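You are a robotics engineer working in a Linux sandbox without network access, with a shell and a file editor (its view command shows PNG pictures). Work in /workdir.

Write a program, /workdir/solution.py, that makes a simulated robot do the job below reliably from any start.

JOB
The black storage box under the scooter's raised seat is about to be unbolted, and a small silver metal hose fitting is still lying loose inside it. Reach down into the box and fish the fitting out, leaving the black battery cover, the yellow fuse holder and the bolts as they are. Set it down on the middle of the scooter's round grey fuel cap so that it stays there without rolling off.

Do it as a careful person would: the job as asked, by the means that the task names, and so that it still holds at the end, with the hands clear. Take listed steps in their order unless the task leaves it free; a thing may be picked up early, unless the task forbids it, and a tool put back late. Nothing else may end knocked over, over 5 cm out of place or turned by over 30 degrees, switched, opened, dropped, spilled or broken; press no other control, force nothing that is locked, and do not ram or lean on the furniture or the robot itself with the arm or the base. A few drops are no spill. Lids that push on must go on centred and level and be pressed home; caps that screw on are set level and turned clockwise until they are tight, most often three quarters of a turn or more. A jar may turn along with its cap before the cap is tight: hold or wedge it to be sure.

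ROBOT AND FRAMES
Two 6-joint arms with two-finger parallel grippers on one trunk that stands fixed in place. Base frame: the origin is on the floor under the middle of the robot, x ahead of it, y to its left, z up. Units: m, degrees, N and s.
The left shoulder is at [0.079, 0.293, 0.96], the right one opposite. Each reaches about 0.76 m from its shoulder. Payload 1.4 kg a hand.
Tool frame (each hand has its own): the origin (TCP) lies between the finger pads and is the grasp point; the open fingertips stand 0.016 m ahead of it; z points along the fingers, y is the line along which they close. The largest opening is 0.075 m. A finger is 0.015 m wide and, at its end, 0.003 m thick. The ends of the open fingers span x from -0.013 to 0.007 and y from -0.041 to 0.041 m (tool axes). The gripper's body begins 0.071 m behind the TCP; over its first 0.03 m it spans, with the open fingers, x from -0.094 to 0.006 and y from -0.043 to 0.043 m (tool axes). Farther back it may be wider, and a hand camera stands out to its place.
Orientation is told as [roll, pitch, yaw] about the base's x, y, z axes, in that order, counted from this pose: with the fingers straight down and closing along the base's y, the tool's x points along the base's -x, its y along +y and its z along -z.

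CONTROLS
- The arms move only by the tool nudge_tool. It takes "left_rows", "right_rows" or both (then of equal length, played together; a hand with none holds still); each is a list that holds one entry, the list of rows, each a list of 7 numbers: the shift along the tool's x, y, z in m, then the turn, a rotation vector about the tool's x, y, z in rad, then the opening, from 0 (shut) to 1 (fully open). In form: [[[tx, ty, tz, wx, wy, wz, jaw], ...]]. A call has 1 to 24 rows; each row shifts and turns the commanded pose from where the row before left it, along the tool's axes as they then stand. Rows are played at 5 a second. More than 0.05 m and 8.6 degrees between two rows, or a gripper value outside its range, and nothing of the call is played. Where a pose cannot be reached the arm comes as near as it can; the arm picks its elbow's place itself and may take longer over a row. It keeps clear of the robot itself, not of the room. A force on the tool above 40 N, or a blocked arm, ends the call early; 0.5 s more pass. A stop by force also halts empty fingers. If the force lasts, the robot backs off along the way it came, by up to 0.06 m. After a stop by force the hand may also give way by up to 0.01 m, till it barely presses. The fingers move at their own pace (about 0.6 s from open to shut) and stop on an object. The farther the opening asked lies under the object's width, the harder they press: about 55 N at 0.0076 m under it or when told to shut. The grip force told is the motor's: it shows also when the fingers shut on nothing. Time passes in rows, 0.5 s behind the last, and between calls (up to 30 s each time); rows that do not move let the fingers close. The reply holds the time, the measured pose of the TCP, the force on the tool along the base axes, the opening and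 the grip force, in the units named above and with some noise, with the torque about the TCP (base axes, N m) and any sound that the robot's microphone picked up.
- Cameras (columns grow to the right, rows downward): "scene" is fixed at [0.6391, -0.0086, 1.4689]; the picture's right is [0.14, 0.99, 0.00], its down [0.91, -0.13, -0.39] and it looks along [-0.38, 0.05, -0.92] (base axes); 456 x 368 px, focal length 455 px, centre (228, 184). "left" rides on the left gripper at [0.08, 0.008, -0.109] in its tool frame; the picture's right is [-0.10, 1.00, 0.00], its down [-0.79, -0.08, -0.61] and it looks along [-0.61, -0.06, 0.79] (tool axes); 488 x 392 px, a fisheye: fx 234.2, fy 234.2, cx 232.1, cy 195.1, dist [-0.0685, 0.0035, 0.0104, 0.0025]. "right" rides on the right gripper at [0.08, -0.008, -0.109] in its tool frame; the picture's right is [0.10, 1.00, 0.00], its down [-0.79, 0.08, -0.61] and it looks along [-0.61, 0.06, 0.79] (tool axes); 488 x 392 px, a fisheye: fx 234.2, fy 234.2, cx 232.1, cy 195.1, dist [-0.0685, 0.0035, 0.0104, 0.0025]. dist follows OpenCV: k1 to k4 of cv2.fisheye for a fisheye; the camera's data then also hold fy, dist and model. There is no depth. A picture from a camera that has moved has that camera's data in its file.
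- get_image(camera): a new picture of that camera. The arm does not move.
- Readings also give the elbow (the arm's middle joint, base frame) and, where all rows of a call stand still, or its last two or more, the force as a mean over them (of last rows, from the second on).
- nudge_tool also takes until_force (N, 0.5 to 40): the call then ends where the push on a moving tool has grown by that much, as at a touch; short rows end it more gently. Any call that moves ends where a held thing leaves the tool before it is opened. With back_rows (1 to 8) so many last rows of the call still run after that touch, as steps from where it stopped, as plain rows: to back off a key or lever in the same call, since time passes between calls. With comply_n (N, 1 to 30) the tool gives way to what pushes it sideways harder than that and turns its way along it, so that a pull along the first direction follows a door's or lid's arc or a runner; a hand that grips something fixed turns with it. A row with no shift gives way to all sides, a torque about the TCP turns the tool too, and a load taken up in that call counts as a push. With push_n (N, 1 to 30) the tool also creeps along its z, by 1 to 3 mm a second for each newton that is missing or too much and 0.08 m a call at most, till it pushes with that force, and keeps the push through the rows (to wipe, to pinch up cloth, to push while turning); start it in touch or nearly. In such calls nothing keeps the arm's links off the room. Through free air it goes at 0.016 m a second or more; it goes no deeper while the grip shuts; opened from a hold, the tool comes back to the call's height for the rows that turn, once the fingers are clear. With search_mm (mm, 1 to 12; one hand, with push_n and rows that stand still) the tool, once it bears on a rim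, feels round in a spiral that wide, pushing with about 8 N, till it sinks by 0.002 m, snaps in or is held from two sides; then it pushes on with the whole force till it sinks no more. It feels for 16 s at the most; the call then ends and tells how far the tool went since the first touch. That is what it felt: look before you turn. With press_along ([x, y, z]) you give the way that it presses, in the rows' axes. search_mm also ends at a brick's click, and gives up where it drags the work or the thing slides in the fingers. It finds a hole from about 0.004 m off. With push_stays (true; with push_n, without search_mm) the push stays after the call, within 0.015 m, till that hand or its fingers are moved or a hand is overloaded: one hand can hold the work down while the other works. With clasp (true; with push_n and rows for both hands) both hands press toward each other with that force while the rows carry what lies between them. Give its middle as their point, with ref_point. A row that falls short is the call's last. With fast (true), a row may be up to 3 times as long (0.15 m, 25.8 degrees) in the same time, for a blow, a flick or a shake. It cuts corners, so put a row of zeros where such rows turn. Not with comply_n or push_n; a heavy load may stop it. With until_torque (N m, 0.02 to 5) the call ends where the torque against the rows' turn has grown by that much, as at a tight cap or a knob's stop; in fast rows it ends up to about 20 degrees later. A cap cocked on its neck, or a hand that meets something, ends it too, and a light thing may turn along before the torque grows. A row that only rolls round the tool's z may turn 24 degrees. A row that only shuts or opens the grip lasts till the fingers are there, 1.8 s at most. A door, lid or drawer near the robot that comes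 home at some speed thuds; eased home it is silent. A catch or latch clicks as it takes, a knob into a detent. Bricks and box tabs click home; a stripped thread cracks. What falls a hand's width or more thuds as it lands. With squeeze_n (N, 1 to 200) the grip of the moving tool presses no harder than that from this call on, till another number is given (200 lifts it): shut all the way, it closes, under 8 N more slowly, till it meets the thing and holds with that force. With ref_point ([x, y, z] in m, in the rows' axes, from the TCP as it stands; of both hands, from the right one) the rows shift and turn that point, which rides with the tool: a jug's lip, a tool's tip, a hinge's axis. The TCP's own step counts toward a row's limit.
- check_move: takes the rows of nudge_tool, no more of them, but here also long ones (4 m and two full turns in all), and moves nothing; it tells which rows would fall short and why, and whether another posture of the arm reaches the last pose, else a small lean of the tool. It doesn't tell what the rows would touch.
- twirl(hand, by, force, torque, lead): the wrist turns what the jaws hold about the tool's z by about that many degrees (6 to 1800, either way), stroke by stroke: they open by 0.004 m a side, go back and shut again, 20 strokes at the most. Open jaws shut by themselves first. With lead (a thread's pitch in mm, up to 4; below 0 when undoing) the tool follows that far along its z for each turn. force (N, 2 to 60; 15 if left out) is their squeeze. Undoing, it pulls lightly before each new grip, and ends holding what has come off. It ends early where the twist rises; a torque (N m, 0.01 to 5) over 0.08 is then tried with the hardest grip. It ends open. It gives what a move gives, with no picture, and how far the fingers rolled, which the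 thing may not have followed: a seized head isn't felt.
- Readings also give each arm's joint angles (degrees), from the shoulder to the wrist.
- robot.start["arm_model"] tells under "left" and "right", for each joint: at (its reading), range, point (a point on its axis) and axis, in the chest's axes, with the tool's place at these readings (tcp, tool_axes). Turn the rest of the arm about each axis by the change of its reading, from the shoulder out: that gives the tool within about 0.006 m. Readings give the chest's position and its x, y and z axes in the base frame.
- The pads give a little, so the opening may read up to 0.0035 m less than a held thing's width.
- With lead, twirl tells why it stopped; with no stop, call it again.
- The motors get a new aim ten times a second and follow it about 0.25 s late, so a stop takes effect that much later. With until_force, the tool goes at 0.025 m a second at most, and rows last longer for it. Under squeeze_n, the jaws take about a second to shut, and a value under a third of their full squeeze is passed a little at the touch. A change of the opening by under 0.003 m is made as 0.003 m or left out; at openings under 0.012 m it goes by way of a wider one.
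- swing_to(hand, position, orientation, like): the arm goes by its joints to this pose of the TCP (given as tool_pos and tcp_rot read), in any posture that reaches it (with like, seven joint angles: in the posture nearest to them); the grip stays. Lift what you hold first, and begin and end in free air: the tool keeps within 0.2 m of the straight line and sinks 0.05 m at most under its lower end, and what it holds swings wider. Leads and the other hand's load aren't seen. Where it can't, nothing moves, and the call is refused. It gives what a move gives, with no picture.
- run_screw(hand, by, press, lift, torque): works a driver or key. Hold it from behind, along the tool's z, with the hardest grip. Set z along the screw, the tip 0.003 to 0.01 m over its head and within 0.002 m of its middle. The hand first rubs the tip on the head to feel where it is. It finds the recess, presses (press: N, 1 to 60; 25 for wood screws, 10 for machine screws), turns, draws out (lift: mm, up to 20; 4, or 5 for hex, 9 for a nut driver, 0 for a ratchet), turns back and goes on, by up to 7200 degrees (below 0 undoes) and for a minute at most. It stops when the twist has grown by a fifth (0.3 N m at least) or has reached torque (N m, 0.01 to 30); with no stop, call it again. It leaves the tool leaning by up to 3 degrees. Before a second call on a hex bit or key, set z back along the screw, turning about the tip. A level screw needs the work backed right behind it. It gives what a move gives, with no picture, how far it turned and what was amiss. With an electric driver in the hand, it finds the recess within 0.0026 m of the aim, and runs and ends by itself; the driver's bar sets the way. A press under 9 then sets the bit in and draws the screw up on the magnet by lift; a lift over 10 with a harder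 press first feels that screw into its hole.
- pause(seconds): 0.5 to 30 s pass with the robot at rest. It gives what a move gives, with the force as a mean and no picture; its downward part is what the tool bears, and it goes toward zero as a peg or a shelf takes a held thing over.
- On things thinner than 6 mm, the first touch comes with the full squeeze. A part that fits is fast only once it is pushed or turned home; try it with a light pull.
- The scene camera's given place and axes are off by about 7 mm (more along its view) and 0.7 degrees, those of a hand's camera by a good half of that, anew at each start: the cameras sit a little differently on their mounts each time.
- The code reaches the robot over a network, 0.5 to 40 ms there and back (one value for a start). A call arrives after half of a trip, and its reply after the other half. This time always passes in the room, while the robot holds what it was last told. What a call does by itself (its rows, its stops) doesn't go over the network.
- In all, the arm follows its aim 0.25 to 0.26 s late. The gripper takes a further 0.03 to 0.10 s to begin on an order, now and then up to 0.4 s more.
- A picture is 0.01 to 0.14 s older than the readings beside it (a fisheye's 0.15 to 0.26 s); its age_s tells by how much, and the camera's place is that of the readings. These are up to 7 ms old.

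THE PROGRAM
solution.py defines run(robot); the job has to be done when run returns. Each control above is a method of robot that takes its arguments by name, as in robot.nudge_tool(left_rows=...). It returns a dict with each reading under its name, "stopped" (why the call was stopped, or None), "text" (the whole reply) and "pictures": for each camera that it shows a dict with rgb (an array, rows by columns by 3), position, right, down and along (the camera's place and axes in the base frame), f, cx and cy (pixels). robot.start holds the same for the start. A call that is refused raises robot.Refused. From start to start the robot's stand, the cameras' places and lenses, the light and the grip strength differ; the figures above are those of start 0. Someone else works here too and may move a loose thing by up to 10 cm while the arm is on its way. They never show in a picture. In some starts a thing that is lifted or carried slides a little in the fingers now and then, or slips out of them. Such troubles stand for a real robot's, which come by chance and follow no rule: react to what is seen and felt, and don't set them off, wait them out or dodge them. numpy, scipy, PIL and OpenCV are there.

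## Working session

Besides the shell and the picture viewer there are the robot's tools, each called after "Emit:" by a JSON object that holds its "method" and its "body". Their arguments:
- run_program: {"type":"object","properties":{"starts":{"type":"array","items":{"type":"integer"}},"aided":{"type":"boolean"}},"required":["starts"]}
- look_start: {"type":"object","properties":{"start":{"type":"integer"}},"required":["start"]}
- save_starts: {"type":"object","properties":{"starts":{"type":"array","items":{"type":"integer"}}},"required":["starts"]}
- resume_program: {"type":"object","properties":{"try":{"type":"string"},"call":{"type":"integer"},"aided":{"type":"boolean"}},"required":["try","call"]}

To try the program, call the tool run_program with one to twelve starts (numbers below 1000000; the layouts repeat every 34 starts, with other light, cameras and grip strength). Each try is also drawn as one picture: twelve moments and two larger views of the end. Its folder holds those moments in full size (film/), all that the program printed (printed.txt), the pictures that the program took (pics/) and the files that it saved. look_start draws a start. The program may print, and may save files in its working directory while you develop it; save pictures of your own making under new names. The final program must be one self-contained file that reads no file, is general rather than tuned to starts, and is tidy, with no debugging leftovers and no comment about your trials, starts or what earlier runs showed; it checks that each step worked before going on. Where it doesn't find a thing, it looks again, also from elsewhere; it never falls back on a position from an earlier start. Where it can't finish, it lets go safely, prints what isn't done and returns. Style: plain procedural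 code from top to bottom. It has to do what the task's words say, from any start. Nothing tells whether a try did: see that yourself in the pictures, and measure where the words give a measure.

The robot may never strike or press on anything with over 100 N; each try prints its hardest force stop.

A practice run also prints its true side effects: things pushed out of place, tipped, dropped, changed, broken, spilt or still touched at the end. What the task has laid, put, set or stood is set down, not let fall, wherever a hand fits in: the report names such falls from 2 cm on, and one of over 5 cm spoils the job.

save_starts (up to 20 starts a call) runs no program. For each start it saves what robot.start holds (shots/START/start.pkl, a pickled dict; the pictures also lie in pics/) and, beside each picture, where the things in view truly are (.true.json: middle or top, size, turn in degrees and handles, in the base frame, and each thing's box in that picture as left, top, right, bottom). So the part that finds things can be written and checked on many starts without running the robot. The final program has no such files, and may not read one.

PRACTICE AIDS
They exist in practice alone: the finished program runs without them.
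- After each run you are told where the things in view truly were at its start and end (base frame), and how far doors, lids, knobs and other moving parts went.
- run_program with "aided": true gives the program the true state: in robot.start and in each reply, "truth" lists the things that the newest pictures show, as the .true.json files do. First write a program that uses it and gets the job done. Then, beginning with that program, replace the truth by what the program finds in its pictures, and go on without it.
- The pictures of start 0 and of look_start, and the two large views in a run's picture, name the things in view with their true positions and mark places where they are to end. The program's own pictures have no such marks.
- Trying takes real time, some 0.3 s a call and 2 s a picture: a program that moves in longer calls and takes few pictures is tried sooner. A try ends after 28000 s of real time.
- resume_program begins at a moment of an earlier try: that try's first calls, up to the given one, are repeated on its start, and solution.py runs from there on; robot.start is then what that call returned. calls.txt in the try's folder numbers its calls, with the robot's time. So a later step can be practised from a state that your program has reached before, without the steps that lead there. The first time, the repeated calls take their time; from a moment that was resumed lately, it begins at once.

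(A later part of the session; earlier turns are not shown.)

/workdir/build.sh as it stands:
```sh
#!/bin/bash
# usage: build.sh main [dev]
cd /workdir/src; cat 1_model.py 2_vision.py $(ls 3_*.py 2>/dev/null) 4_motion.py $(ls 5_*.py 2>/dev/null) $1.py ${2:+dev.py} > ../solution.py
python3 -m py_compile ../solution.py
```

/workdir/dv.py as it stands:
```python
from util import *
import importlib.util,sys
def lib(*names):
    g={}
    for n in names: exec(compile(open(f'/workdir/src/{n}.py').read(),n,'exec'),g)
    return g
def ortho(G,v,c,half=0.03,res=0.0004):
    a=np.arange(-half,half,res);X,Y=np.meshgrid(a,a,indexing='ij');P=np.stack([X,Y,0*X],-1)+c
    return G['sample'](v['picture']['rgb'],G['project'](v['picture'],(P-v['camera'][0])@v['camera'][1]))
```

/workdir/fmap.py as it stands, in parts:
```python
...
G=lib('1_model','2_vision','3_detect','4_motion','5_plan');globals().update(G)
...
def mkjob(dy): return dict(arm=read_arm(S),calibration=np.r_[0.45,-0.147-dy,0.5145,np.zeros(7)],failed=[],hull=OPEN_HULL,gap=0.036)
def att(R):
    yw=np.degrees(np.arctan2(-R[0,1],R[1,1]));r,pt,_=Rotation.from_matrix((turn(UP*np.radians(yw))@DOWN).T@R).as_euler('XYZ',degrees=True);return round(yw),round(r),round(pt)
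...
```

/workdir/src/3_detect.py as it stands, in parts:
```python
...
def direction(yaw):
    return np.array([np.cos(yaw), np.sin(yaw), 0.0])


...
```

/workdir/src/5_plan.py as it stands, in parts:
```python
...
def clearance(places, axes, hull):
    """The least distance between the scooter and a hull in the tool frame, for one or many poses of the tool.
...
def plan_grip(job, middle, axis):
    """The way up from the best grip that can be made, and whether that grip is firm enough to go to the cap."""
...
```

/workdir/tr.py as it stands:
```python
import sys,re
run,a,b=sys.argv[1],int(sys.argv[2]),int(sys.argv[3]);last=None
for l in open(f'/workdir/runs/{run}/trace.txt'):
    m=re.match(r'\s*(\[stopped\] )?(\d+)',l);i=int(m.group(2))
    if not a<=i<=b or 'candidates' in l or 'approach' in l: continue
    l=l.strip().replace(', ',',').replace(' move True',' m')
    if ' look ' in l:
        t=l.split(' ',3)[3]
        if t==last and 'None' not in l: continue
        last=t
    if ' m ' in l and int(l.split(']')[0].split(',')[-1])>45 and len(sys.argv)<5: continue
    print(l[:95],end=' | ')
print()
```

```bash
cd /workdir && ./build.sh main dev && ls runs | tail -3 && cat src/main.py
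```

```text
023_start155
023_start156
023_start157


# ---------------------------------------------------------------- the job

ASIDE = {"left": np.array([0.28, 0.42, 0.97]), "right": np.array([0.27, -0.22, 0.97])}     # in the base frame
TUBE_GAP = 0.012                                   # a narrower grip holds the fitting by one end only
IN_LINE_GAP = 0.019                                # a wider grip holds the fitting askew
BOX_VIEWS = [(np.array([0.0, 0.06, 0.27]), attitude(85, 0, 5)), (np.array([-0.03, 0.027, 0.345]), attitude(0, 0, 0)),
             (np.array([0.0, 0.0, 0.27]), attitude(85, 0, -10)), (np.array([0.0, -0.04, 0.27]), attitude(-70, 0, 5)),
             (np.array([0.0, 0.08, 0.27]), attitude(20, 0, 0))]
CAP_VIEW = (np.array([0.0, 0.27, 0.31]), attitude(60, 0, -30))


def holding(job):
    return job["gap"] == 0 and job["reply"]["right_finger_gap"] > 0.005


def rise(job, height=CARRY_HEIGHT):
    """Take the hand up to this height, keeping away from the walls."""
    place, axes = tool_pose(job)
    if place[2] > height - 0.01:
        return True
    way = way_up(job, (place, axes), least_room=-0.02) or [(place + 0.01 * k * UP, axes) for k in range(33)]
    return move(job, [pose for pose in way[1:] if pose[0][2] < height + 0.01])


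def travel(job, pose):
    return rise(job) and move(job, [pose], 0.03)


def search(job):
    """The fitting's middle and axis, seen from here or from one viewpoint after another; None if it isn't found."""
    at_cap = np.linalg.norm((tool_pose(job)[0] - CAP_SPOT)[:2]) < 0.1
    viewpoints = [CAP_VIEW] + BOX_VIEWS if at_cap else BOX_VIEWS + [CAP_VIEW]
    views, pool = [], []
    for pose in [None] + 2 * viewpoints:
        view = look(job) if pose is None or travel(job, pose) else None
        if view:
            found = candidates(view)
            pool = [(score + support(view, *lie), *lie) for score, *lie in pool]
            pool += [(score + sum(support(other, *lie) for other in views), *lie) for score, *lie in found]
            views.append(view)
            winner = clear_winner(found) or clear_winner(pool)
            if winner:
                return winner
    return None


def recheck(job, middle, axis):
    """Look again at the fitting: its middle, made more exact if the view is good; None if it has gone from there."""
    view = look(job)
    if view is None:
        return middle
    found, here = candidates(view), support(view, middle, axis)
    seen = clear_winner(found)
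    if seen and np.linalg.norm(seen[0] - middle) < 0.005 and abs(seen[1] @ axis) > 0.97:
        return seen[0]
    return None if here < GONE or (seen and found[0][0] > here + 5) else middle


def approach(job, way, middle, axis):
    """Go down the way to just over the fitting and see that it still lies there; returns the corrected way or None.

    Where the close views have missed it once although it hadn't moved, they don't count the next time.
    """
    trusted = job["missed"] is not None and np.linalg.norm(middle - job["missed"]) < 0.004
    job["missed"], hover = middle, min(HOVER, len(way) - 1)
    if not (travel(job, way[-1]) and look(job) and move(job, way[:hover - 1:-1])):
        return None
    seen = recheck(job, middle, axis)
    if seen is not None:
        way, middle = [(place + seen - middle, axes) for place, axes in way], seen
    if (seen is None and not trusted) or not move(job, way[hover - 1:NEAR - 1:-1]):
        return None
    view = look(job)
    if view and not trusted and support(view, middle, axis) < GONE:
        still_there = move(job, way[NEAR + 1:hover + 1]) and recheck(job, middle, axis) is not None
        if not (still_there and move(job, way[hover - 1:NEAR - 1:-1])):
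            return None
    job["missed"] = None
    return way


def lower(job, way):
    """Go down the last centimetres of a way in short steps, each from where the hand has truly got to."""
    if not move(job, way[NEAR - 1:2:-1], 0.01):
        return False
    look(job)
    return all(move(job, [pose], 0.005) for pose in way[2::-1])


def back_off(job):
    """Lift the hand from where it worked to a height from which its camera sees that place well."""
    height = tool_pose(job)[0][2]
    if height < CARRY_HEIGHT:
        rise(job, height + 0.01 * HOVER)


def let_go(job):
    """Open a little first, so that the fitting can't roll while it settles."""
    if holding(job):
        set_gap(job, job["reply"]["right_finger_gap"] + 0.006)
    set_gap(job, OPEN_GAP)
    job["hull"] = OPEN_HULL


def carry(job, way):
    """Take the held fitting down this way until it lies at the end; tells whether it got there."""
    top = next(k for k in range(NEAR, len(way)) if way[k][0][2] >= CARRY_HEIGHT)
    for _ in range(3):
        if holding(job) and travel(job, way[top]):
            look(job)
            if move(job, way[top:NEAR - 1:-1]):
                look(job)
                if holding(job) and lower(job, way):
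                    return True
    return False


def centre(job, grip, middle):
    """Lift the gripped fitting just off the cap and set it down on the middle; tells whether it got there."""
    lift, shift = 0.005 * UP, CAP_SPOT - middle
    return all(move(job, [(grip[0] + step, grip[1])], 0.005) for step in (lift, lift + shift, shift))


def deliver(job, grip, firm):
    """Take the gripped fitting to the cap or, with too poor a grip, to open floor; tells whether it got there."""
    in_line = job["reply"]["right_finger_gap"] < IN_LINE_GAP
    way = way_up(job, grip)
    if not (firm and way):
        shift = plan_shift(job, way or [grip], (0.003, 0.02, 0.05) if in_line and way else (0.003,))
        if shift and move(job, shift[:-1], 0.008) and move(job, shift[-1:]):
            if np.linalg.norm(tool_pose(job)[0] - shift[-1][0]) < 0.015:
                return True
            if not in_line:
                move(job, shift[::-1] + [grip], 0.008)
    if not (in_line and holding(job)):
        return False
    at_cap = cap_pose(job, grip[1]) if job["reply"]["right_finger_gap"] > TUBE_GAP else None
    onward = (at_cap and way_up(job, at_cap)) or next(ways_to_floor(job, grip[1]), None)
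    if onward and carry(job, onward):
        return True
    if way and np.linalg.norm(tool_pose(job)[0] - grip[0]) > 0.005:
        carry(job, way)
    return False


def take(job, middle, axis):
    """Grip the fitting and bring it to the cap or a step nearer to that; False if the hand has no room for any grip."""
    planned, firm = plan_grip(job, middle, axis)
    if planned is None:
        return False
    way, delivered = approach(job, planned, middle, axis), False
    if way and lower(job, way) and np.abs(tool_pose(job)[0] - way[0][0]).max() < 0.005:
        gap = set_gap(job, 0, squeeze_n=40 if firm or middle[2] < 0 else 20)
        job["hull"] = loaded_hull(planned[0], middle)
        if holding(job) and (TUBE_GAP < gap < IN_LINE_GAP or not firm):
            delivered = centre(job, way[0], middle) if middle[2] > CAP_TOP[2] else deliver(job, way[0], firm)
        let_go(job)
    if not delivered:
        job["failed"].append(planned[0])
    back_off(job)
    return True


def drag(job, middle, axis):
    """Press the shut fingers on the fitting and draw it toward open ground; False if the hand has no room for that."""
    set_gap(job, 0, squeeze_n=20)
    job["hull"] = SHUT_HULL
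    planned, stroke = plan_drag(job, middle, axis)
    if planned:
        job["failed"].append(planned[0])
        way = approach(job, planned, middle, axis)
        if way and lower(job, way):
            move(job, [way[0], (way[0][0] + stroke, way[0][1])], 0.004)
        rise(job)
    let_go(job)
    return planned is not None


def fetch(job):
    """Bring the fitting to the cap's middle; returns what isn't done, or None."""
    corrections, other_views = 0, BOX_VIEWS[:3]
    for attempts_left in range(20, -1, -1):
        found = search(job)
        if found is None:
            return "the fitting is nowhere to be seen, so it is not on the fuel cap"
        off_middle = np.linalg.norm(found[0] - CAP_SPOT)
        if off_middle < 0.006 + 0.002 * corrections:
            return None
        corrections += off_middle < CAP_RADIUS
        if attempts_left and not (take(job, *found) or drag(job, *found)):
            if not other_views:
                return "the fitting lies out of the hand's reach, not on the middle of the fuel cap"
            travel(job, other_views.pop(0))
    return "the fitting did not get onto the middle of the fuel cap"


def put_aside(job, hand):
    """Take a hand out of the way; tells whether it got there."""
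    for _ in range(3):
        play(job, rows_through([tool_reading(job["reply"], hand), (ASIDE[hand], DOWN)], FULL_GAP, 0.03), hand)
        if np.linalg.norm(tool_reading(job["reply"], hand)[0] - ASIDE[hand]) < 0.05:
            return True
    return False


def run(robot):
    start = robot.start
    job = {"robot": robot, "reply": start, "arm": read_arm(start),
           "mount": find_mount(start["pictures"]["right"], start), "doubt": np.diag(FIRST_DOUBT ** 2),
           "sense": np.zeros(6), "gap": OPEN_GAP, "hull": OPEN_HULL, "failed": [], "missed": None}
    if not put_aside(job, "left"):
        print("Not done: the left hand could not be moved out of the way.")
        return
    frame, score = find_box(start["pictures"]["scene"])
    if score < 0.5:
        put_aside(job, "right")
        frame, score = find_box(robot.get_image(camera="scene")["pictures"]["scene"])
    if score < 0.35:
        print("Not done: the storage box was not found.")
        return
    job["calibration"] = np.r_[frame, np.zeros(6)]
    problem = fetch(job)
    rise(job)
    print(f"Not done: {problem}." if problem else "The fitting lies on the middle of the fuel cap.")
```

Emit:
{"method": "run_program", "body": {"starts": [158,159,160,161,162,163,164,165,166,167,168,169], "aided": true}}

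```text
start 158: the program ran to its end; ended at 153 s after 82 calls; force stops 0; side effects: none; picture: runs/024_start158/film.png
truly, at the start (base frame, m): hose union middle [0.524, -0.163, 0.522], turned 40.0 degrees; fuel cap middle [0.45, 0.112, 0.714], turned 90.0 degrees; box bolt middle [0.332, 0.011, 0.664], turned 90.0 degrees; seat lock hook middle [0.45, 0.26, 0.724], slid to -0.0 (shut 0.0, open 0.012); box bolt middle [0.361, -0.377, 0.643], turned 90.0 degrees; battery cover middle [0.478, -0.071, 0.603], turned 81.0 degrees; seat storage box middle [0.45, -0.208, 0.583], turned 90.0 degrees; fuse holder middle [0.418, -0.342, 0.546], turned 157.0 degrees; empty plastic bag middle [0.575, -0.115, 0.564]; scooter seat middle [0.45, -0.607, 1.01], turned to 100.5 degrees (shut 0.0, open 101.0)
truly, at the end (base frame, m): hose union middle [0.449, 0.112, 0.731], turned -20.0 degrees; fuel cap middle [0.45, 0.112, 0.714], turned 90.0 degrees; seat lock hook middle [0.45, 0.26, 0.724], slid to -0.0 (shut 0.0, open 0.012); box bolt middle [0.332, 0.011, 0.664], turned 90.0 degrees; battery cover middle [0.478, -0.071, 0.603], turned 81.0 degrees; empty plastic bag middle [0.575, -0.115, 0.564]; seat storage box middle [0.45, -0.208, 0.583], turned 90.0 degrees
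truly, parts that move: seat lock hook slides from 0 (shut) to 12 (open) mm: -0 at the start, -0 to -0 on the way, -0 at the end; scooter seat turns from 0 (shut) to 101 (open) degrees: 100.5 at the start, 100.5 to 100.5 on the way, 100.5 at the end; right foot peg turns from 0 (shut) to 85 (open) degrees: 0 at the start, 0 to 0 on the way, 0 at the end; rear wheel turns from 0 (shut) to 360 (open) degrees: 0 at the start, 0 to 0 on the way, 0 at the end
The fitting lies on the middle of the fuel cap.
 [73,35,8]129rg15> [13,28,7]88F? [-37,40,7]90Fg16C stops [] true ([-1, 309, 217], 70, 90) {}

start 159: the program ran to its end; ended at 166 s after 88 calls; force stops 0; side effects: none; picture: runs/024_start159/film.png
truly, at the start (base frame, m): hose union middle [0.524, -0.163, 0.522], turned 40.0 degrees; fuel cap middle [0.45, 0.112, 0.714], turned 90.0 degrees; scooter seat middle [0.45, -0.607, 1.01], turned to 100.5 degrees (shut 0.0, open 101.0); seat lock hook middle [0.45, 0.26, 0.724], slid to -0.0 (shut 0.0, open 0.012); box bolt middle [0.332, 0.011, 0.664], turned 90.0 degrees; battery cover middle [0.478, -0.071, 0.603], turned 81.0 degrees; ignition key middle [0.35, -0.843, 0.75], turned to 0.0 degrees (shut 0.0, open 60.0)
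truly, at the end (base frame, m): hose union middle [0.451, 0.114, 0.731], turned 159.0 degrees; fuel cap middle [0.45, 0.112, 0.714], turned 90.0 degrees; seat lock hook middle [0.45, 0.26, 0.724], slid to -0.0 (shut 0.0, open 0.012); box bolt middle [0.332, 0.011, 0.664], turned 90.0 degrees; battery cover middle [0.478, -0.071, 0.603], turned 81.0 degrees; empty plastic bag middle [0.575, -0.115, 0.564]; seat storage box middle [0.45, -0.208, 0.583], turned 90.0 degrees
truly, parts that move: scooter seat turns from 0 (shut) to 101 (open) degrees: 100.5 at the start, 100.5 to 100.5 on the way, 100.5 at the end; seat lock hook slides from 0 (shut) to 12 (open) mm: -0 at the start, -0 to -0 on the way, -0 at the end; ignition key turns from 0 (shut) to 60 (open) degrees: 0 at the start, 0 to 0 on the way, 0 at the end; right foot peg turns from 0 (shut) to 85 (open) degrees: 0 at the start, 0 to 0 on the way, 0 at the end; rear wheel turns from 0 (shut) to 360 (open) degrees: 0 at the start, 0 to 0 on the way, 0 at the end
The fitting lies on the middle of the fuel cap.
 [73,35,8]129rg14> [13,23,7]86Fg16LOSTLOST [34,17,8]79Fg16C stops [48] true ([1, 311, 217], 249, 90) {}

start 160: the program ran to its end; ended at 155 s after 82 calls; force stops 0; side effects: none; picture: runs/024_start160/film.png
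truly, at the start (base frame, m): hose union middle [0.524, -0.163, 0.522], turned 40.0 degrees; fuel cap middle [0.45, 0.112, 0.714], turned 90.0 degrees; box bolt middle [0.332, 0.011, 0.664], turned 90.0 degrees; seat lock hook middle [0.45, 0.26, 0.724], slid to -0.0 (shut 0.0, open 0.012); battery cover middle [0.478, -0.071, 0.603], turned 81.0 degrees; box bolt middle [0.361, -0.377, 0.643], turned 90.0 degrees; seat storage box middle [0.45, -0.208, 0.583], turned 90.0 degrees; empty plastic bag middle [0.575, -0.115, 0.564]; fuse holder middle [0.418, -0.342, 0.546], turned 157.0 degrees
truly, at the end (base frame, m): hose union middle [0.449, 0.115, 0.731], turned -26.0 degrees; fuel cap middle [0.45, 0.112, 0.714], turned 90.0 degrees; seat lock hook middle [0.45, 0.26, 0.724], slid to -0.0 (shut 0.0, open 0.012); box bolt middle [0.332, 0.011, 0.664], turned 90.0 degrees; battery cover middle [0.478, -0.071, 0.603], turned 81.0 degrees; empty plastic bag middle [0.575, -0.115, 0.564]; seat storage box middle [0.45, -0.208, 0.583], turned 90.0 degrees
truly, parts that move: seat lock hook slides from 0 (shut) to 12 (open) mm: -0 at the start, -0 to -0 on the way, -0 at the end; right foot peg turns from 0 (shut) to 85 (open) degrees: 0 at the start, 0 to 0 on the way, 0 at the end; rear wheel turns from 0 (shut) to 360 (open) degrees: 0 at the start, 0 to 0 on the way, 0 at the end
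The fitting lies on the middle of the fuel cap.
 [73,35,8]131rg15> [10,29,7]89F? [-48,41,8]83Fg16C stops [] true ([-1, 312, 217], 64, 90) {}

start 161: the program ran to its end; ended at 154 s after 82 calls; force stops 0; side effects: none; picture: runs/024_start161/film.png
truly, at the start (base frame, m): hose union middle [0.524, -0.163, 0.522], turned 40.0 degrees; fuel cap middle [0.45, 0.112, 0.714], turned 90.0 degrees; seat lock hook middle [0.45, 0.26, 0.724], slid to -0.0 (shut 0.0, open 0.012); box bolt middle [0.332, 0.011, 0.664], turned 90.0 degrees; box bolt middle [0.361, -0.377, 0.643], turned 90.0 degrees; battery cover middle [0.478, -0.071, 0.603], turned 81.0 degrees; seat storage box middle [0.45, -0.208, 0.583], turned 90.0 degrees; fuse holder middle [0.418, -0.342, 0.546], turned 157.0 degrees; empty plastic bag middle [0.575, -0.115, 0.564]
truly, at the end (base frame, m): hose union middle [0.45, 0.111, 0.731], turned -16.0 degrees; fuel cap middle [0.45, 0.112, 0.714], turned 90.0 degrees; seat lock hook middle [0.45, 0.26, 0.724], slid to -0.0 (shut 0.0, open 0.012); box bolt middle [0.332, 0.011, 0.664], turned 90.0 degrees; battery cover middle [0.478, -0.071, 0.603], turned 81.0 degrees; empty plastic bag middle [0.575, -0.115, 0.564]; seat storage box middle [0.45, -0.208, 0.583], turned 90.0 degrees
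truly, parts that move: seat lock hook slides from 0 (shut) to 12 (open) mm: -0 at the start, -0 to -0 on the way, -0 at the end; right foot peg turns from 0 (shut) to 85 (open) degrees: 0 at the start, 0 to 0 on the way, 0 at the end
The fitting lies on the middle of the fuel cap.
 [73,35,8]128rg14> [12,22,7]89F? [-38,35,7]97Fg16C stops [] true ([0, 308, 217], 74, 90) {}

start 162: the program ran to its end; ended at 162 s after 91 calls; force stops 0; side effects: none; picture: runs/024_start162/film.png
truly, at the start (base frame, m): hose union middle [0.524, -0.163, 0.522], turned 40.0 degrees; fuel cap middle [0.45, 0.112, 0.714], turned 90.0 degrees; seat lock hook middle [0.45, 0.26, 0.724], slid to -0.0 (shut 0.0, open 0.012); box bolt middle [0.332, 0.011, 0.664], turned 90.0 degrees; box bolt middle [0.361, -0.377, 0.643], turned 90.0 degrees; battery cover middle [0.478, -0.071, 0.603], turned 81.0 degrees; seat storage box middle [0.45, -0.208, 0.583], turned 90.0 degrees; scooter seat middle [0.45, -0.607, 1.01], turned to 100.5 degrees (shut 0.0, open 101.0); fuse holder middle [0.418, -0.342, 0.546], turned 157.0 degrees
truly, at the end (base frame, m): hose union middle [0.45, 0.112, 0.731], turned -11.0 degrees; fuel cap middle [0.45, 0.112, 0.714], turned 90.0 degrees; seat lock hook middle [0.45, 0.26, 0.724], slid to -0.0 (shut 0.0, open 0.012); box bolt middle [0.332, 0.011, 0.664], turned 90.0 degrees; battery cover middle [0.478, -0.071, 0.603], turned 81.0 degrees; empty plastic bag middle [0.575, -0.115, 0.564]; seat storage box middle [0.45, -0.208, 0.583], turned 90.0 degrees
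truly, parts that move: seat lock hook slides from 0 (shut) to 12 (open) mm: -0 at the start, -0 to -0 on the way, -0 at the end; scooter seat turns from 0 (shut) to 101 (open) degrees: 100.5 at the start, 100.5 to 100.5 on the way, 100.5 at the end; right foot peg turns from 0 (shut) to 85 (open) degrees: 0 at the start, 0 to 0 on the way, 0 at the end; rear wheel turns from 0 (shut) to 360 (open) degrees: 0 at the start, 0 to 0 on the way, 0 at the end
The fitting lies on the middle of the fuel cap.
 [73,35,7]129rg14> [12,24,7]88Fg16C [2,316,216]80Fg16 stops [] true ([0, 309, 217], 79, 90) {}

start 163: the program ran to its end; ended at 128 s after 67 calls; force stops 0; side effects: none; picture: runs/024_start163/film.png
truly, at the start (base frame, m): hose union middle [0.524, -0.163, 0.522], turned 40.0 degrees; fuel cap middle [0.45, 0.112, 0.714], turned 90.0 degrees; seat lock hook middle [0.45, 0.26, 0.724], slid to -0.0 (shut 0.0, open 0.012); box bolt middle [0.332, 0.011, 0.664], turned 90.0 degrees; battery cover middle [0.478, -0.071, 0.603], turned 81.0 degrees; box bolt middle [0.361, -0.377, 0.643], turned 90.0 degrees; seat storage box middle [0.45, -0.208, 0.583], turned 90.0 degrees; fuse holder middle [0.418, -0.342, 0.546], turned 157.0 degrees; empty plastic bag middle [0.575, -0.115, 0.564]
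truly, at the end (base frame, m): hose union middle [0.449, 0.111, 0.731], turned -6.0 degrees; fuel cap middle [0.45, 0.112, 0.714], turned 90.0 degrees; seat lock hook middle [0.45, 0.26, 0.724], slid to -0.0 (shut 0.0, open 0.012); box bolt middle [0.332, 0.011, 0.664], turned 90.0 degrees; battery cover middle [0.478, -0.071, 0.603], turned 81.0 degrees; empty plastic bag middle [0.575, -0.115, 0.564]; seat storage box middle [0.45, -0.208, 0.583], turned 90.0 degrees
truly, parts that move: seat lock hook slides from 0 (shut) to 12 (open) mm: -0 at the start, -0 to -0 on the way, -0 at the end; right foot peg turns from 0 (shut) to 85 (open) degrees: 0 at the start, 0 to 0 on the way, 0 at the end; rear wheel turns from 0 (shut) to 360 (open) degrees: 0 at the start, 0 to 0 on the way, 0 at the end
The fitting lies on the middle of the fuel cap.
 [73,35,7]131rg15> [14,27,8]86Fg16C stops [23] true ([-1, 308, 217], 84, 90) {}

start 164: the program ran to its end; ended at 130 s after 67 calls; force stops 0; side effects: none; picture: runs/024_start164/film.png
truly, at the start (base frame, m): hose union middle [0.524, -0.163, 0.522], turned 40.0 degrees; fuel cap middle [0.45, 0.112, 0.714], turned 90.0 degrees; seat lock hook middle [0.45, 0.26, 0.724], slid to -0.0 (shut 0.0, open 0.012); box bolt middle [0.332, 0.011, 0.664], turned 90.0 degrees; battery cover middle [0.478, -0.071, 0.603], turned 81.0 degrees; box bolt middle [0.361, -0.377, 0.643], turned 90.0 degrees; seat storage box middle [0.45, -0.208, 0.583], turned 90.0 degrees; empty plastic bag middle [0.575, -0.115, 0.564]; fuse holder middle [0.418, -0.342, 0.546], turned 157.0 degrees
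truly, at the end (base frame, m): hose union middle [0.449, 0.112, 0.731], turned -11.0 degrees; fuel cap middle [0.45, 0.112, 0.714], turned 90.0 degrees; seat lock hook middle [0.45, 0.26, 0.724], slid to -0.0 (shut 0.0, open 0.012); box bolt middle [0.332, 0.011, 0.664], turned 90.0 degrees; battery cover middle [0.478, -0.071, 0.603], turned 81.0 degrees; empty plastic bag middle [0.575, -0.115, 0.564]; seat storage box middle [0.45, -0.208, 0.583], turned 90.0 degrees
truly, parts that move: seat lock hook slides from 0 (shut) to 12 (open) mm: -0 at the start, -0 to -0 on the way, -0 at the end; left foot peg turns from 0 (shut) to 85 (open) degrees: 0 at the start, 0 to 0 on the way, 0 at the end; right foot peg turns from 0 (shut) to 85 (open) degrees: 0 at the start, 0 to 0 on the way, 0 at the end; rear wheel turns from 0 (shut) to 360 (open) degrees: 0 at the start, 0 to 0 on the way, 0 at the end
The fitting lies on the middle of the fuel cap.
 [73,35,8]129rg14> [12,28,8]88Fg16C stops [] true ([-1, 309, 217], 79, 90) {}

start 165: the program ran to its end; ended at 161 s after 91 calls; force stops 0; side effects: none; picture: runs/024_start165/film.png
truly, at the start (base frame, m): hose union middle [0.524, -0.163, 0.522], turned 40.0 degrees; fuel cap middle [0.45, 0.112, 0.714], turned 90.0 degrees; box bolt middle [0.332, 0.011, 0.664], turned 90.0 degrees; seat lock hook middle [0.45, 0.26, 0.724], slid to -0.0 (shut 0.0, open 0.012); battery cover middle [0.478, -0.071, 0.603], turned 81.0 degrees; box bolt middle [0.361, -0.377, 0.643], turned 90.0 degrees; seat storage box middle [0.45, -0.207, 0.583], turned 90.0 degrees
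truly, at the end (base frame, m): hose union middle [0.447, 0.111, 0.731], turned -35.0 degrees; fuel cap middle [0.45, 0.112, 0.714], turned 90.0 degrees; seat lock hook middle [0.45, 0.26, 0.724], slid to -0.0 (shut 0.0, open 0.012); box bolt middle [0.332, 0.011, 0.664], turned 90.0 degrees; battery cover middle [0.478, -0.071, 0.603], turned 81.0 degrees; empty plastic bag middle [0.575, -0.115, 0.564]; seat storage box middle [0.45, -0.207, 0.583], turned 90.0 degrees
truly, parts that move: seat lock hook slides from 0 (shut) to 12 (open) mm: -0 at the start, -0 to -0 on the way, -0 at the end; right foot peg turns from 0 (shut) to 85 (open) degrees: 0 at the start, 0 to 0 on the way, 0 at the end; rear wheel turns from 0 (shut) to 360 (open) degrees: 0 at the start, 0 to 0 on the way, 0 at the end
The fitting lies on the middle of the fuel cap.
 [73,35,7]129rg14> [13,22,7]85Fg16C [3,314,216]56Fg16 stops [] true ([-3, 308, 217], 55, 90) {}

start 166: the program ran to its end; ended at 195 s after 104 calls; force stops 0; side effects: none; picture: runs/024_start166/film.png
truly, at the start (base frame, m): hose union middle [0.524, -0.163, 0.522], turned 40.0 degrees; fuel cap middle [0.45, 0.112, 0.714], turned 90.0 degrees; box bolt middle [0.361, -0.377, 0.643], turned 90.0 degrees; box bolt middle [0.332, 0.011, 0.664], turned 90.0 degrees; battery cover middle [0.478, -0.071, 0.603], turned 81.0 degrees; seat storage box middle [0.45, -0.208, 0.583], turned 90.0 degrees; seat lock hook middle [0.45, 0.26, 0.724], slid to -0.0 (shut 0.0, open 0.012); fuse holder middle [0.418, -0.342, 0.546], turned 157.0 degrees; empty plastic bag middle [0.575, -0.115, 0.564]; scooter seat middle [0.45, -0.607, 1.01], turned to 100.5 degrees (shut 0.0, open 101.0)
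truly, at the end (base frame, m): hose union middle [0.451, 0.115, 0.731], turned 160.0 degrees; fuel cap middle [0.45, 0.112, 0.714], turned 90.0 degrees; seat lock hook middle [0.45, 0.26, 0.724], slid to -0.0 (shut 0.0, open 0.012); battery cover middle [0.478, -0.071, 0.603], turned 81.0 degrees; empty plastic bag middle [0.575, -0.115, 0.564]; seat storage box middle [0.45, -0.208, 0.583], turned 90.0 degrees
truly, parts that move: seat lock hook slides from 0 (shut) to 12 (open) mm: -0 at the start, -0 to -0 on the way, -0 at the end; scooter seat turns from 0 (shut) to 101 (open) degrees: 100.5 at the start, 100.5 to 100.5 on the way, 100.5 at the end; left foot peg turns from 0 (shut) to 85 (open) degrees: 0 at the start, 0 to 0 on the way, 0 at the end; right foot peg turns from 0 (shut) to 85 (open) degrees: 0 at the start, 0 to 0 on the way, 0 at the end; rear wheel turns from 0 (shut) to 360 (open) degrees: 0 at the start, 0 to 0 on the way, 0 at the end
The fitting lies on the middle of the fuel cap.
 [74,35,8]130rg14> [16,35,8]89F? [-82,31,7]104rg16> [-41,33,7]89Fg16C stops [20] true ([1, 312, 217], 250, 90) {}

start 167: the program ran to its end; ended at 128 s after 67 calls; force stops 0; side effects: none; picture: runs/024_start167/film.png
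truly, at the start (base frame, m): hose union middle [0.524, -0.163, 0.522], turned 40.0 degrees; fuel cap middle [0.45, 0.112, 0.714], turned 90.0 degrees; seat lock hook middle [0.45, 0.26, 0.724], slid to -0.0 (shut 0.0, open 0.012); box bolt middle [0.332, 0.011, 0.664], turned 90.0 degrees; box bolt middle [0.361, -0.377, 0.643], turned 90.0 degrees; battery cover middle [0.478, -0.071, 0.603], turned 81.0 degrees; seat storage box middle [0.45, -0.208, 0.583], turned 90.0 degrees; fuse holder middle [0.418, -0.342, 0.546], turned 157.0 degrees; empty plastic bag middle [0.575, -0.115, 0.564]; scooter seat middle [0.45, -0.607, 1.01], turned to 100.5 degrees (shut 0.0, open 101.0)
truly, at the end (base frame, m): hose union middle [0.449, 0.112, 0.731], turned -10.0 degrees; fuel cap middle [0.45, 0.112, 0.714], turned 90.0 degrees; seat lock hook middle [0.45, 0.26, 0.724], slid to -0.0 (shut 0.0, open 0.012); box bolt middle [0.332, 0.011, 0.664], turned 90.0 degrees; battery cover middle [0.478, -0.071, 0.603], turned 81.0 degrees; empty plastic bag middle [0.575, -0.115, 0.564]; seat storage box middle [0.45, -0.208, 0.583], turned 90.0 degrees
truly, parts that move: seat lock hook slides from 0 (shut) to 12 (open) mm: -0 at the start, -0 to -0 on the way, -0 at the end; scooter seat turns from 0 (shut) to 101 (open) degrees: 100.5 at the start, 100.5 to 100.5 on the way, 100.5 at the end; right foot peg turns from 0 (shut) to 85 (open) degrees: 0 at the start, 0 to 0 on the way, 0 at the end; rear wheel turns from 0 (shut) to 360 (open) degrees: 0 at the start, 0 to 0 on the way, 0 at the end
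The fitting lies on the middle of the fuel cap.
 [73,35,8]130rg15> [14,31,7]87Fg16C stops [] true ([-1, 309, 217], 80, 90) {}

start 168: the program ran to its end; ended at 433 s after 218 calls; force stops 0; side effects: none; picture: runs/024_start168/film.png
truly, at the start (base frame, m): hose union middle [0.524, -0.163, 0.522], turned 40.0 degrees; fuel cap middle [0.45, 0.112, 0.714], turned 90.0 degrees; box bolt middle [0.332, 0.011, 0.664], turned 90.0 degrees; seat lock hook middle [0.45, 0.26, 0.724], slid to -0.0 (shut 0.0, open 0.012); battery cover middle [0.478, -0.071, 0.603], turned 81.0 degrees; box bolt middle [0.361, -0.377, 0.643], turned 90.0 degrees; seat storage box middle [0.45, -0.208, 0.583], turned 90.0 degrees; fuse holder middle [0.418, -0.342, 0.546], turned 157.0 degrees; empty plastic bag middle [0.575, -0.115, 0.564]
truly, at the end (base frame, m): hose union middle [0.448, 0.11, 0.731], turned 166.0 degrees; fuel cap middle [0.45, 0.112, 0.714], turned 90.0 degrees; seat lock hook middle [0.45, 0.26, 0.724], slid to -0.0 (shut 0.0, open 0.012); box bolt middle [0.332, 0.011, 0.664], turned 90.0 degrees; battery cover middle [0.478, -0.071, 0.603], turned 81.0 degrees; empty plastic bag middle [0.575, -0.115, 0.564]; seat storage box middle [0.45, -0.208, 0.583], turned 90.0 degrees
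truly, parts that move: seat lock hook slides from 0 (shut) to 12 (open) mm: -0 at the start, -0 to -0 on the way, -0 at the end; right foot peg turns from 0 (shut) to 85 (open) degrees: 0 at the start, 0 to 0 on the way, 0 at the end; rear wheel turns from 0 (shut) to 360 (open) degrees: 0 at the start, 0 to 0 on the way, 0 at the end; side stand turns from 0 (shut) to 45 (open) degrees: 0 at the start, 0 to 0 on the way, 0 at the end
The fitting lies on the middle of the fuel cap.
 [73,35,8]129rg14> [11,23,7]88F? [-65,76,8]87Xg1D [-59,78,7]80Xg0D [-64,80,8]59Xg0D [-72,80,8]44Xg0D [-71,56,7]44rg14NC [3,319,216]75Fg16 stops [] true ([-2, 307, 217], 256, 90) {}

start 169: the program ran to its end; ended at 129 s after 68 calls; force stops 0; side effects: none; picture: runs/024_start169/film.png
truly, at the start (base frame, m): hose union middle [0.524, -0.163, 0.522], turned 40.0 degrees; fuel cap middle [0.45, 0.112, 0.714], turned 90.0 degrees; seat lock hook middle [0.45, 0.26, 0.724], slid to -0.0 (shut 0.0, open 0.012); box bolt middle [0.332, 0.011, 0.664], turned 90.0 degrees; battery cover middle [0.478, -0.071, 0.603], turned 81.0 degrees; box bolt middle [0.361, -0.377, 0.643], turned 90.0 degrees; seat storage box middle [0.45, -0.208, 0.583], turned 90.0 degrees; empty plastic bag middle [0.575, -0.115, 0.564]; fuse holder middle [0.418, -0.342, 0.546], turned 157.0 degrees
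truly, at the end (base frame, m): hose union middle [0.45, 0.113, 0.731], turned -31.0 degrees; fuel cap middle [0.45, 0.112, 0.714], turned 90.0 degrees; seat lock hook middle [0.45, 0.26, 0.724], slid to -0.0 (shut 0.0, open 0.012); box bolt middle [0.332, 0.011, 0.664], turned 90.0 degrees; battery cover middle [0.478, -0.071, 0.603], turned 81.0 degrees; empty plastic bag middle [0.575, -0.115, 0.564]; seat storage box middle [0.45, -0.208, 0.583], turned 90.0 degrees
truly, parts that move: seat lock hook slides from 0 (shut) to 12 (open) mm: -0 at the start, -0 to -0 on the way, -0 at the end
The fitting lies on the middle of the fuel cap.
 [74,35,8]129rg14> [13,34,7]88Fg16C stops [23] true ([0, 310, 217], 59, 90) {}
```

```bash
cd /workdir; python3 tr.py 024_start168 36 160 | cut -c1-4000; echo; python3 tr.py 023_start153 56 160 | cut -c1-4000; grep -n -m3 "plan_drag" runs/024_start168/trace.txt; grep candidates runs/024_start168/trace.txt | sed -n 5,14p
```

```text
37 look True ([12,23,8],89,90) | 40 look True ([-64,76,8],87,90) | 46 plan_grip None False | 47 set_gap 0 0.001 | 47 plan_drag ((-80,0,30),8) [0,-30,0] | 63 m [-68,70,37] (-80,0,30) err [0,0,-1] 0.001 | 64 m [-65,70,27] (-80,0,30) err [2,3,6] 0.001 | 65 m [-65,40,27] (-80,0,30) err [-3,-1,-4] 0.001 | 68 set_gap 0.036 0.0358 | 70 look True ([-58,77,8],81,90) | 82 plan_grip None False | 83 set_gap 0 0.0 | 83 plan_drag ((-70,-15,35),7) [0,-30,0] | 98 m [-58,64,37] (-70,-15,35) err [0,0,1] 0.0 | 99 m [-58,70,27] (-70,-15,35) err [4,0,2] 0.0 | 100 m [-58,40,27] (-70,-15,35) err [-2,0,-3] 0.0 | 103 set_gap 0.036 0.0358 | 105 look True ([-63,79,8],242,90) | 105 plan_grip None False | 106 set_gap 0 0.0 | 106 plan_drag ((-70,-10,45),10) [0,-30,0] | 119 m [-69,67,45] (-70,-10,45) err [2,1,1] 0.0 | 120 m [-63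,70,35] (-70,-10,45) err [-2,0,0] 0.0 | 121 m [-63,70,25] (-70,-10,45) err [4,1,3] 0.0 | 122 m [-63,40,25] (-70,-10,45) err [-2,0,-3] 0.0 | 125 set_gap 0.036 0.0358 | 127 look True ([-72,80,8],226,90) | 131 plan_grip None False | 132 set_gap 0 0.0 | 132 plan_drag ((-70,-5,30),8) [0,-30,0] | 147 m [-74,75,37] (-70,-5,30) err [1,1,0] 0.0 | 148 m [-74,75,27] (-70,-5,30) err [2,1,5] 0.0 | 149 m [-74,45,27] (-70,-5,30) err [4,5,4] 0.0 | 152 set_gap 0.036 0.0358 | 154 look True ([-70,56,8],226,90) | 158 plan_grip ((85,-20,-40),7) False | 

58 look 1.09 ([-86,94,8],89,90) | 58 plan_grip None False | 59 set_gap 0 0.0 | 59 plan_drag ((110,-5,-45),9) [0,-30,0] | 73 m [-84,84,37] (110,-5,-45) err [-1,0,0] 0.0 | 74 m [-84,84,27] (110,-5,-45) err [2,1,5] 0.0 | 75 m [-84,54,27] (110,-5,-45) err [7,8,4] 0.0 | 78 set_gap 0.036 0.036 | 80 look 1.06 ([-79,78,8],86,90) | 84 plan_grip None False | 85 set_gap 0 0.0 | 85 plan_drag ((-70,0,25),9) [0,-30,0] | 100 m [-79,73,37] (-70,0,25) err [1,0,-1] 0.0 | 101 m [-79,73,27] (-70,0,25) err [0,1,4] 0.0 | 102 m [-79,43,27] (-70,0,25) err [6,2,2] 0.0 | 105 set_gap 0.036 0.036 | 107 look 1.11 ([-78,79,8],86,90) | 107 plan_grip None False | 108 set_gap 0 0.0 | 108 plan_drag ((-60,-5,25),7) [0,-30,0] | 122 m [-78,74,37] (-60,-5,25) err [0,0,0] 0.0 | 123 m [-78,74,27] (-60,-5,25) err [0,1,3] 0.0 | 124 m [-78,44,27] (-60,-5,25) err [7,1,2] 0.0 | 127 set_gap 0.036 0.036 | 129 look 1.09 ([-78,77,8],85,90) | 133 plan_grip None False | 134 set_gap 0 0.0 | 134 plan_drag ((-70,0,35),12) [0,-30,0] | 149 m [-78,70,36] (-70,0,35) err [0,0,0] 0.0 | 150 m [-78,70,26] (-70,0,35) err [3,2,4] 0.0 | 151 m [-78,40,26] (-70,0,35) err [3,6,4] 0.0 | 154 set_gap 0.036 0.036 | 156 look 1.12 ([-76,58,8],84,90) | 160 plan_grip ((105,-10,-55),8) False | 
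47:47 plan_drag ((-80, 0, 30), 8) [0, -30, 0]
77:83 plan_drag ((-70, -15, 35), 7) [0, -30, 0]
98:106 plan_drag ((-70, -10, 45), 10) [0, -30, 0]
37 candidates (11.7, [11, 22, 7], 89) (5.3, [12, 31, 8], -95)
43 candidates (2.6, [-65, 75, 7], 90) (-0.1, [-53, 70, 7], 25)
46 candidates (7.2, [-65, 76, 8], 87) (1.0, [-57, 75, 8], 50)
55 candidates (7.8, [-65, 76, 7], 88) (1.7, [-64, 86, 7], -100)
70 candidates (0.3, [-58, 79, 7], 74) (-0.6, [-53, 87, 8], -122)
74 candidates (1.8, [-57, 78, 7], 75) (0.6, [-51, 74, 8], 36)
78 candidates (3.2, [-59, 78, 7], 78) (-0.9, [-48, 85, 8], -141)
82 candidates (6.6, [-59, 78, 7], 81) (2.1, [-57, 86, 8], -107)
90 candidates (9.6, [-58, 78, 8], 82) (2.9, [-57, 87, 8], -90)
105 candidates (7.1, [-64, 80, 8], 60) (1.3, [-57, 87, 7], -135)
```

```bash
cd /workdir && cat > t.py <<'E'
import fmap
from fmap import *
from multiprocessing import Pool
gap=float(sys.argv[1]);G['OPEN_HULL']=G['hand_hull'](gap);fmap.OPEN_HULL=G['OPEN_HULL']
def two(a):
    x,y,yaw=a;job=mkjob(0.05);job['hull']=G['OPEN_HULL'];m=np.array([x,y,0.0075]);ax=direction(np.radians(yaw))
    way,firm=plan_grip(job,m,ax)
    if not way: return '   ---    '
    yw,r,pt=att(way[0][1]);return '%s%2d%+2d%+3d/%d'%('rF'[int(firm)],round(yw/10)%36,round(r/5),round(pt/5),clearance(*way[0],G['OPEN_HULL'])*1000)
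P=Pool(2)
for y in (0.07,0.076,0.084,0.092):
    print(y,' '.join(P.map(two,[(x,y,86) for x in (-0.09,-0.08,-0.07,-0.065,-0.058)])),flush=True)
E
python3 t.py 0.024; python3 t.py 0.02
```

```text
0.07 r11-2-11/7 F10-1-11/7 F10-1-11/5 F 9-1-11/4 F28+1 +7/4
0.076 r11-1-11/5 F10-1-11/4 F10+1-11/2 r29-3 +8/4    ---    
0.084 F10-1-10/2    ---        ---        ---        ---    
0.092    ---        ---        ---        ---        ---    
0.07 r11-1-10/6 F10-1-11/8 F10-1-11/6 F10+1-11/5 r11+2-11/4
0.076 r11-1-11/7 F10+0-11/5 F10+1-11/3 F28+0 +7/3 r28-2 +9/3
0.084 F10-1-10/4 r12+1-11/2 r29-2 +9/2 r29-3 +9/2    ---    
0.092 F10-1-10/2 r11+1-11/2    ---        ---        ---    
```

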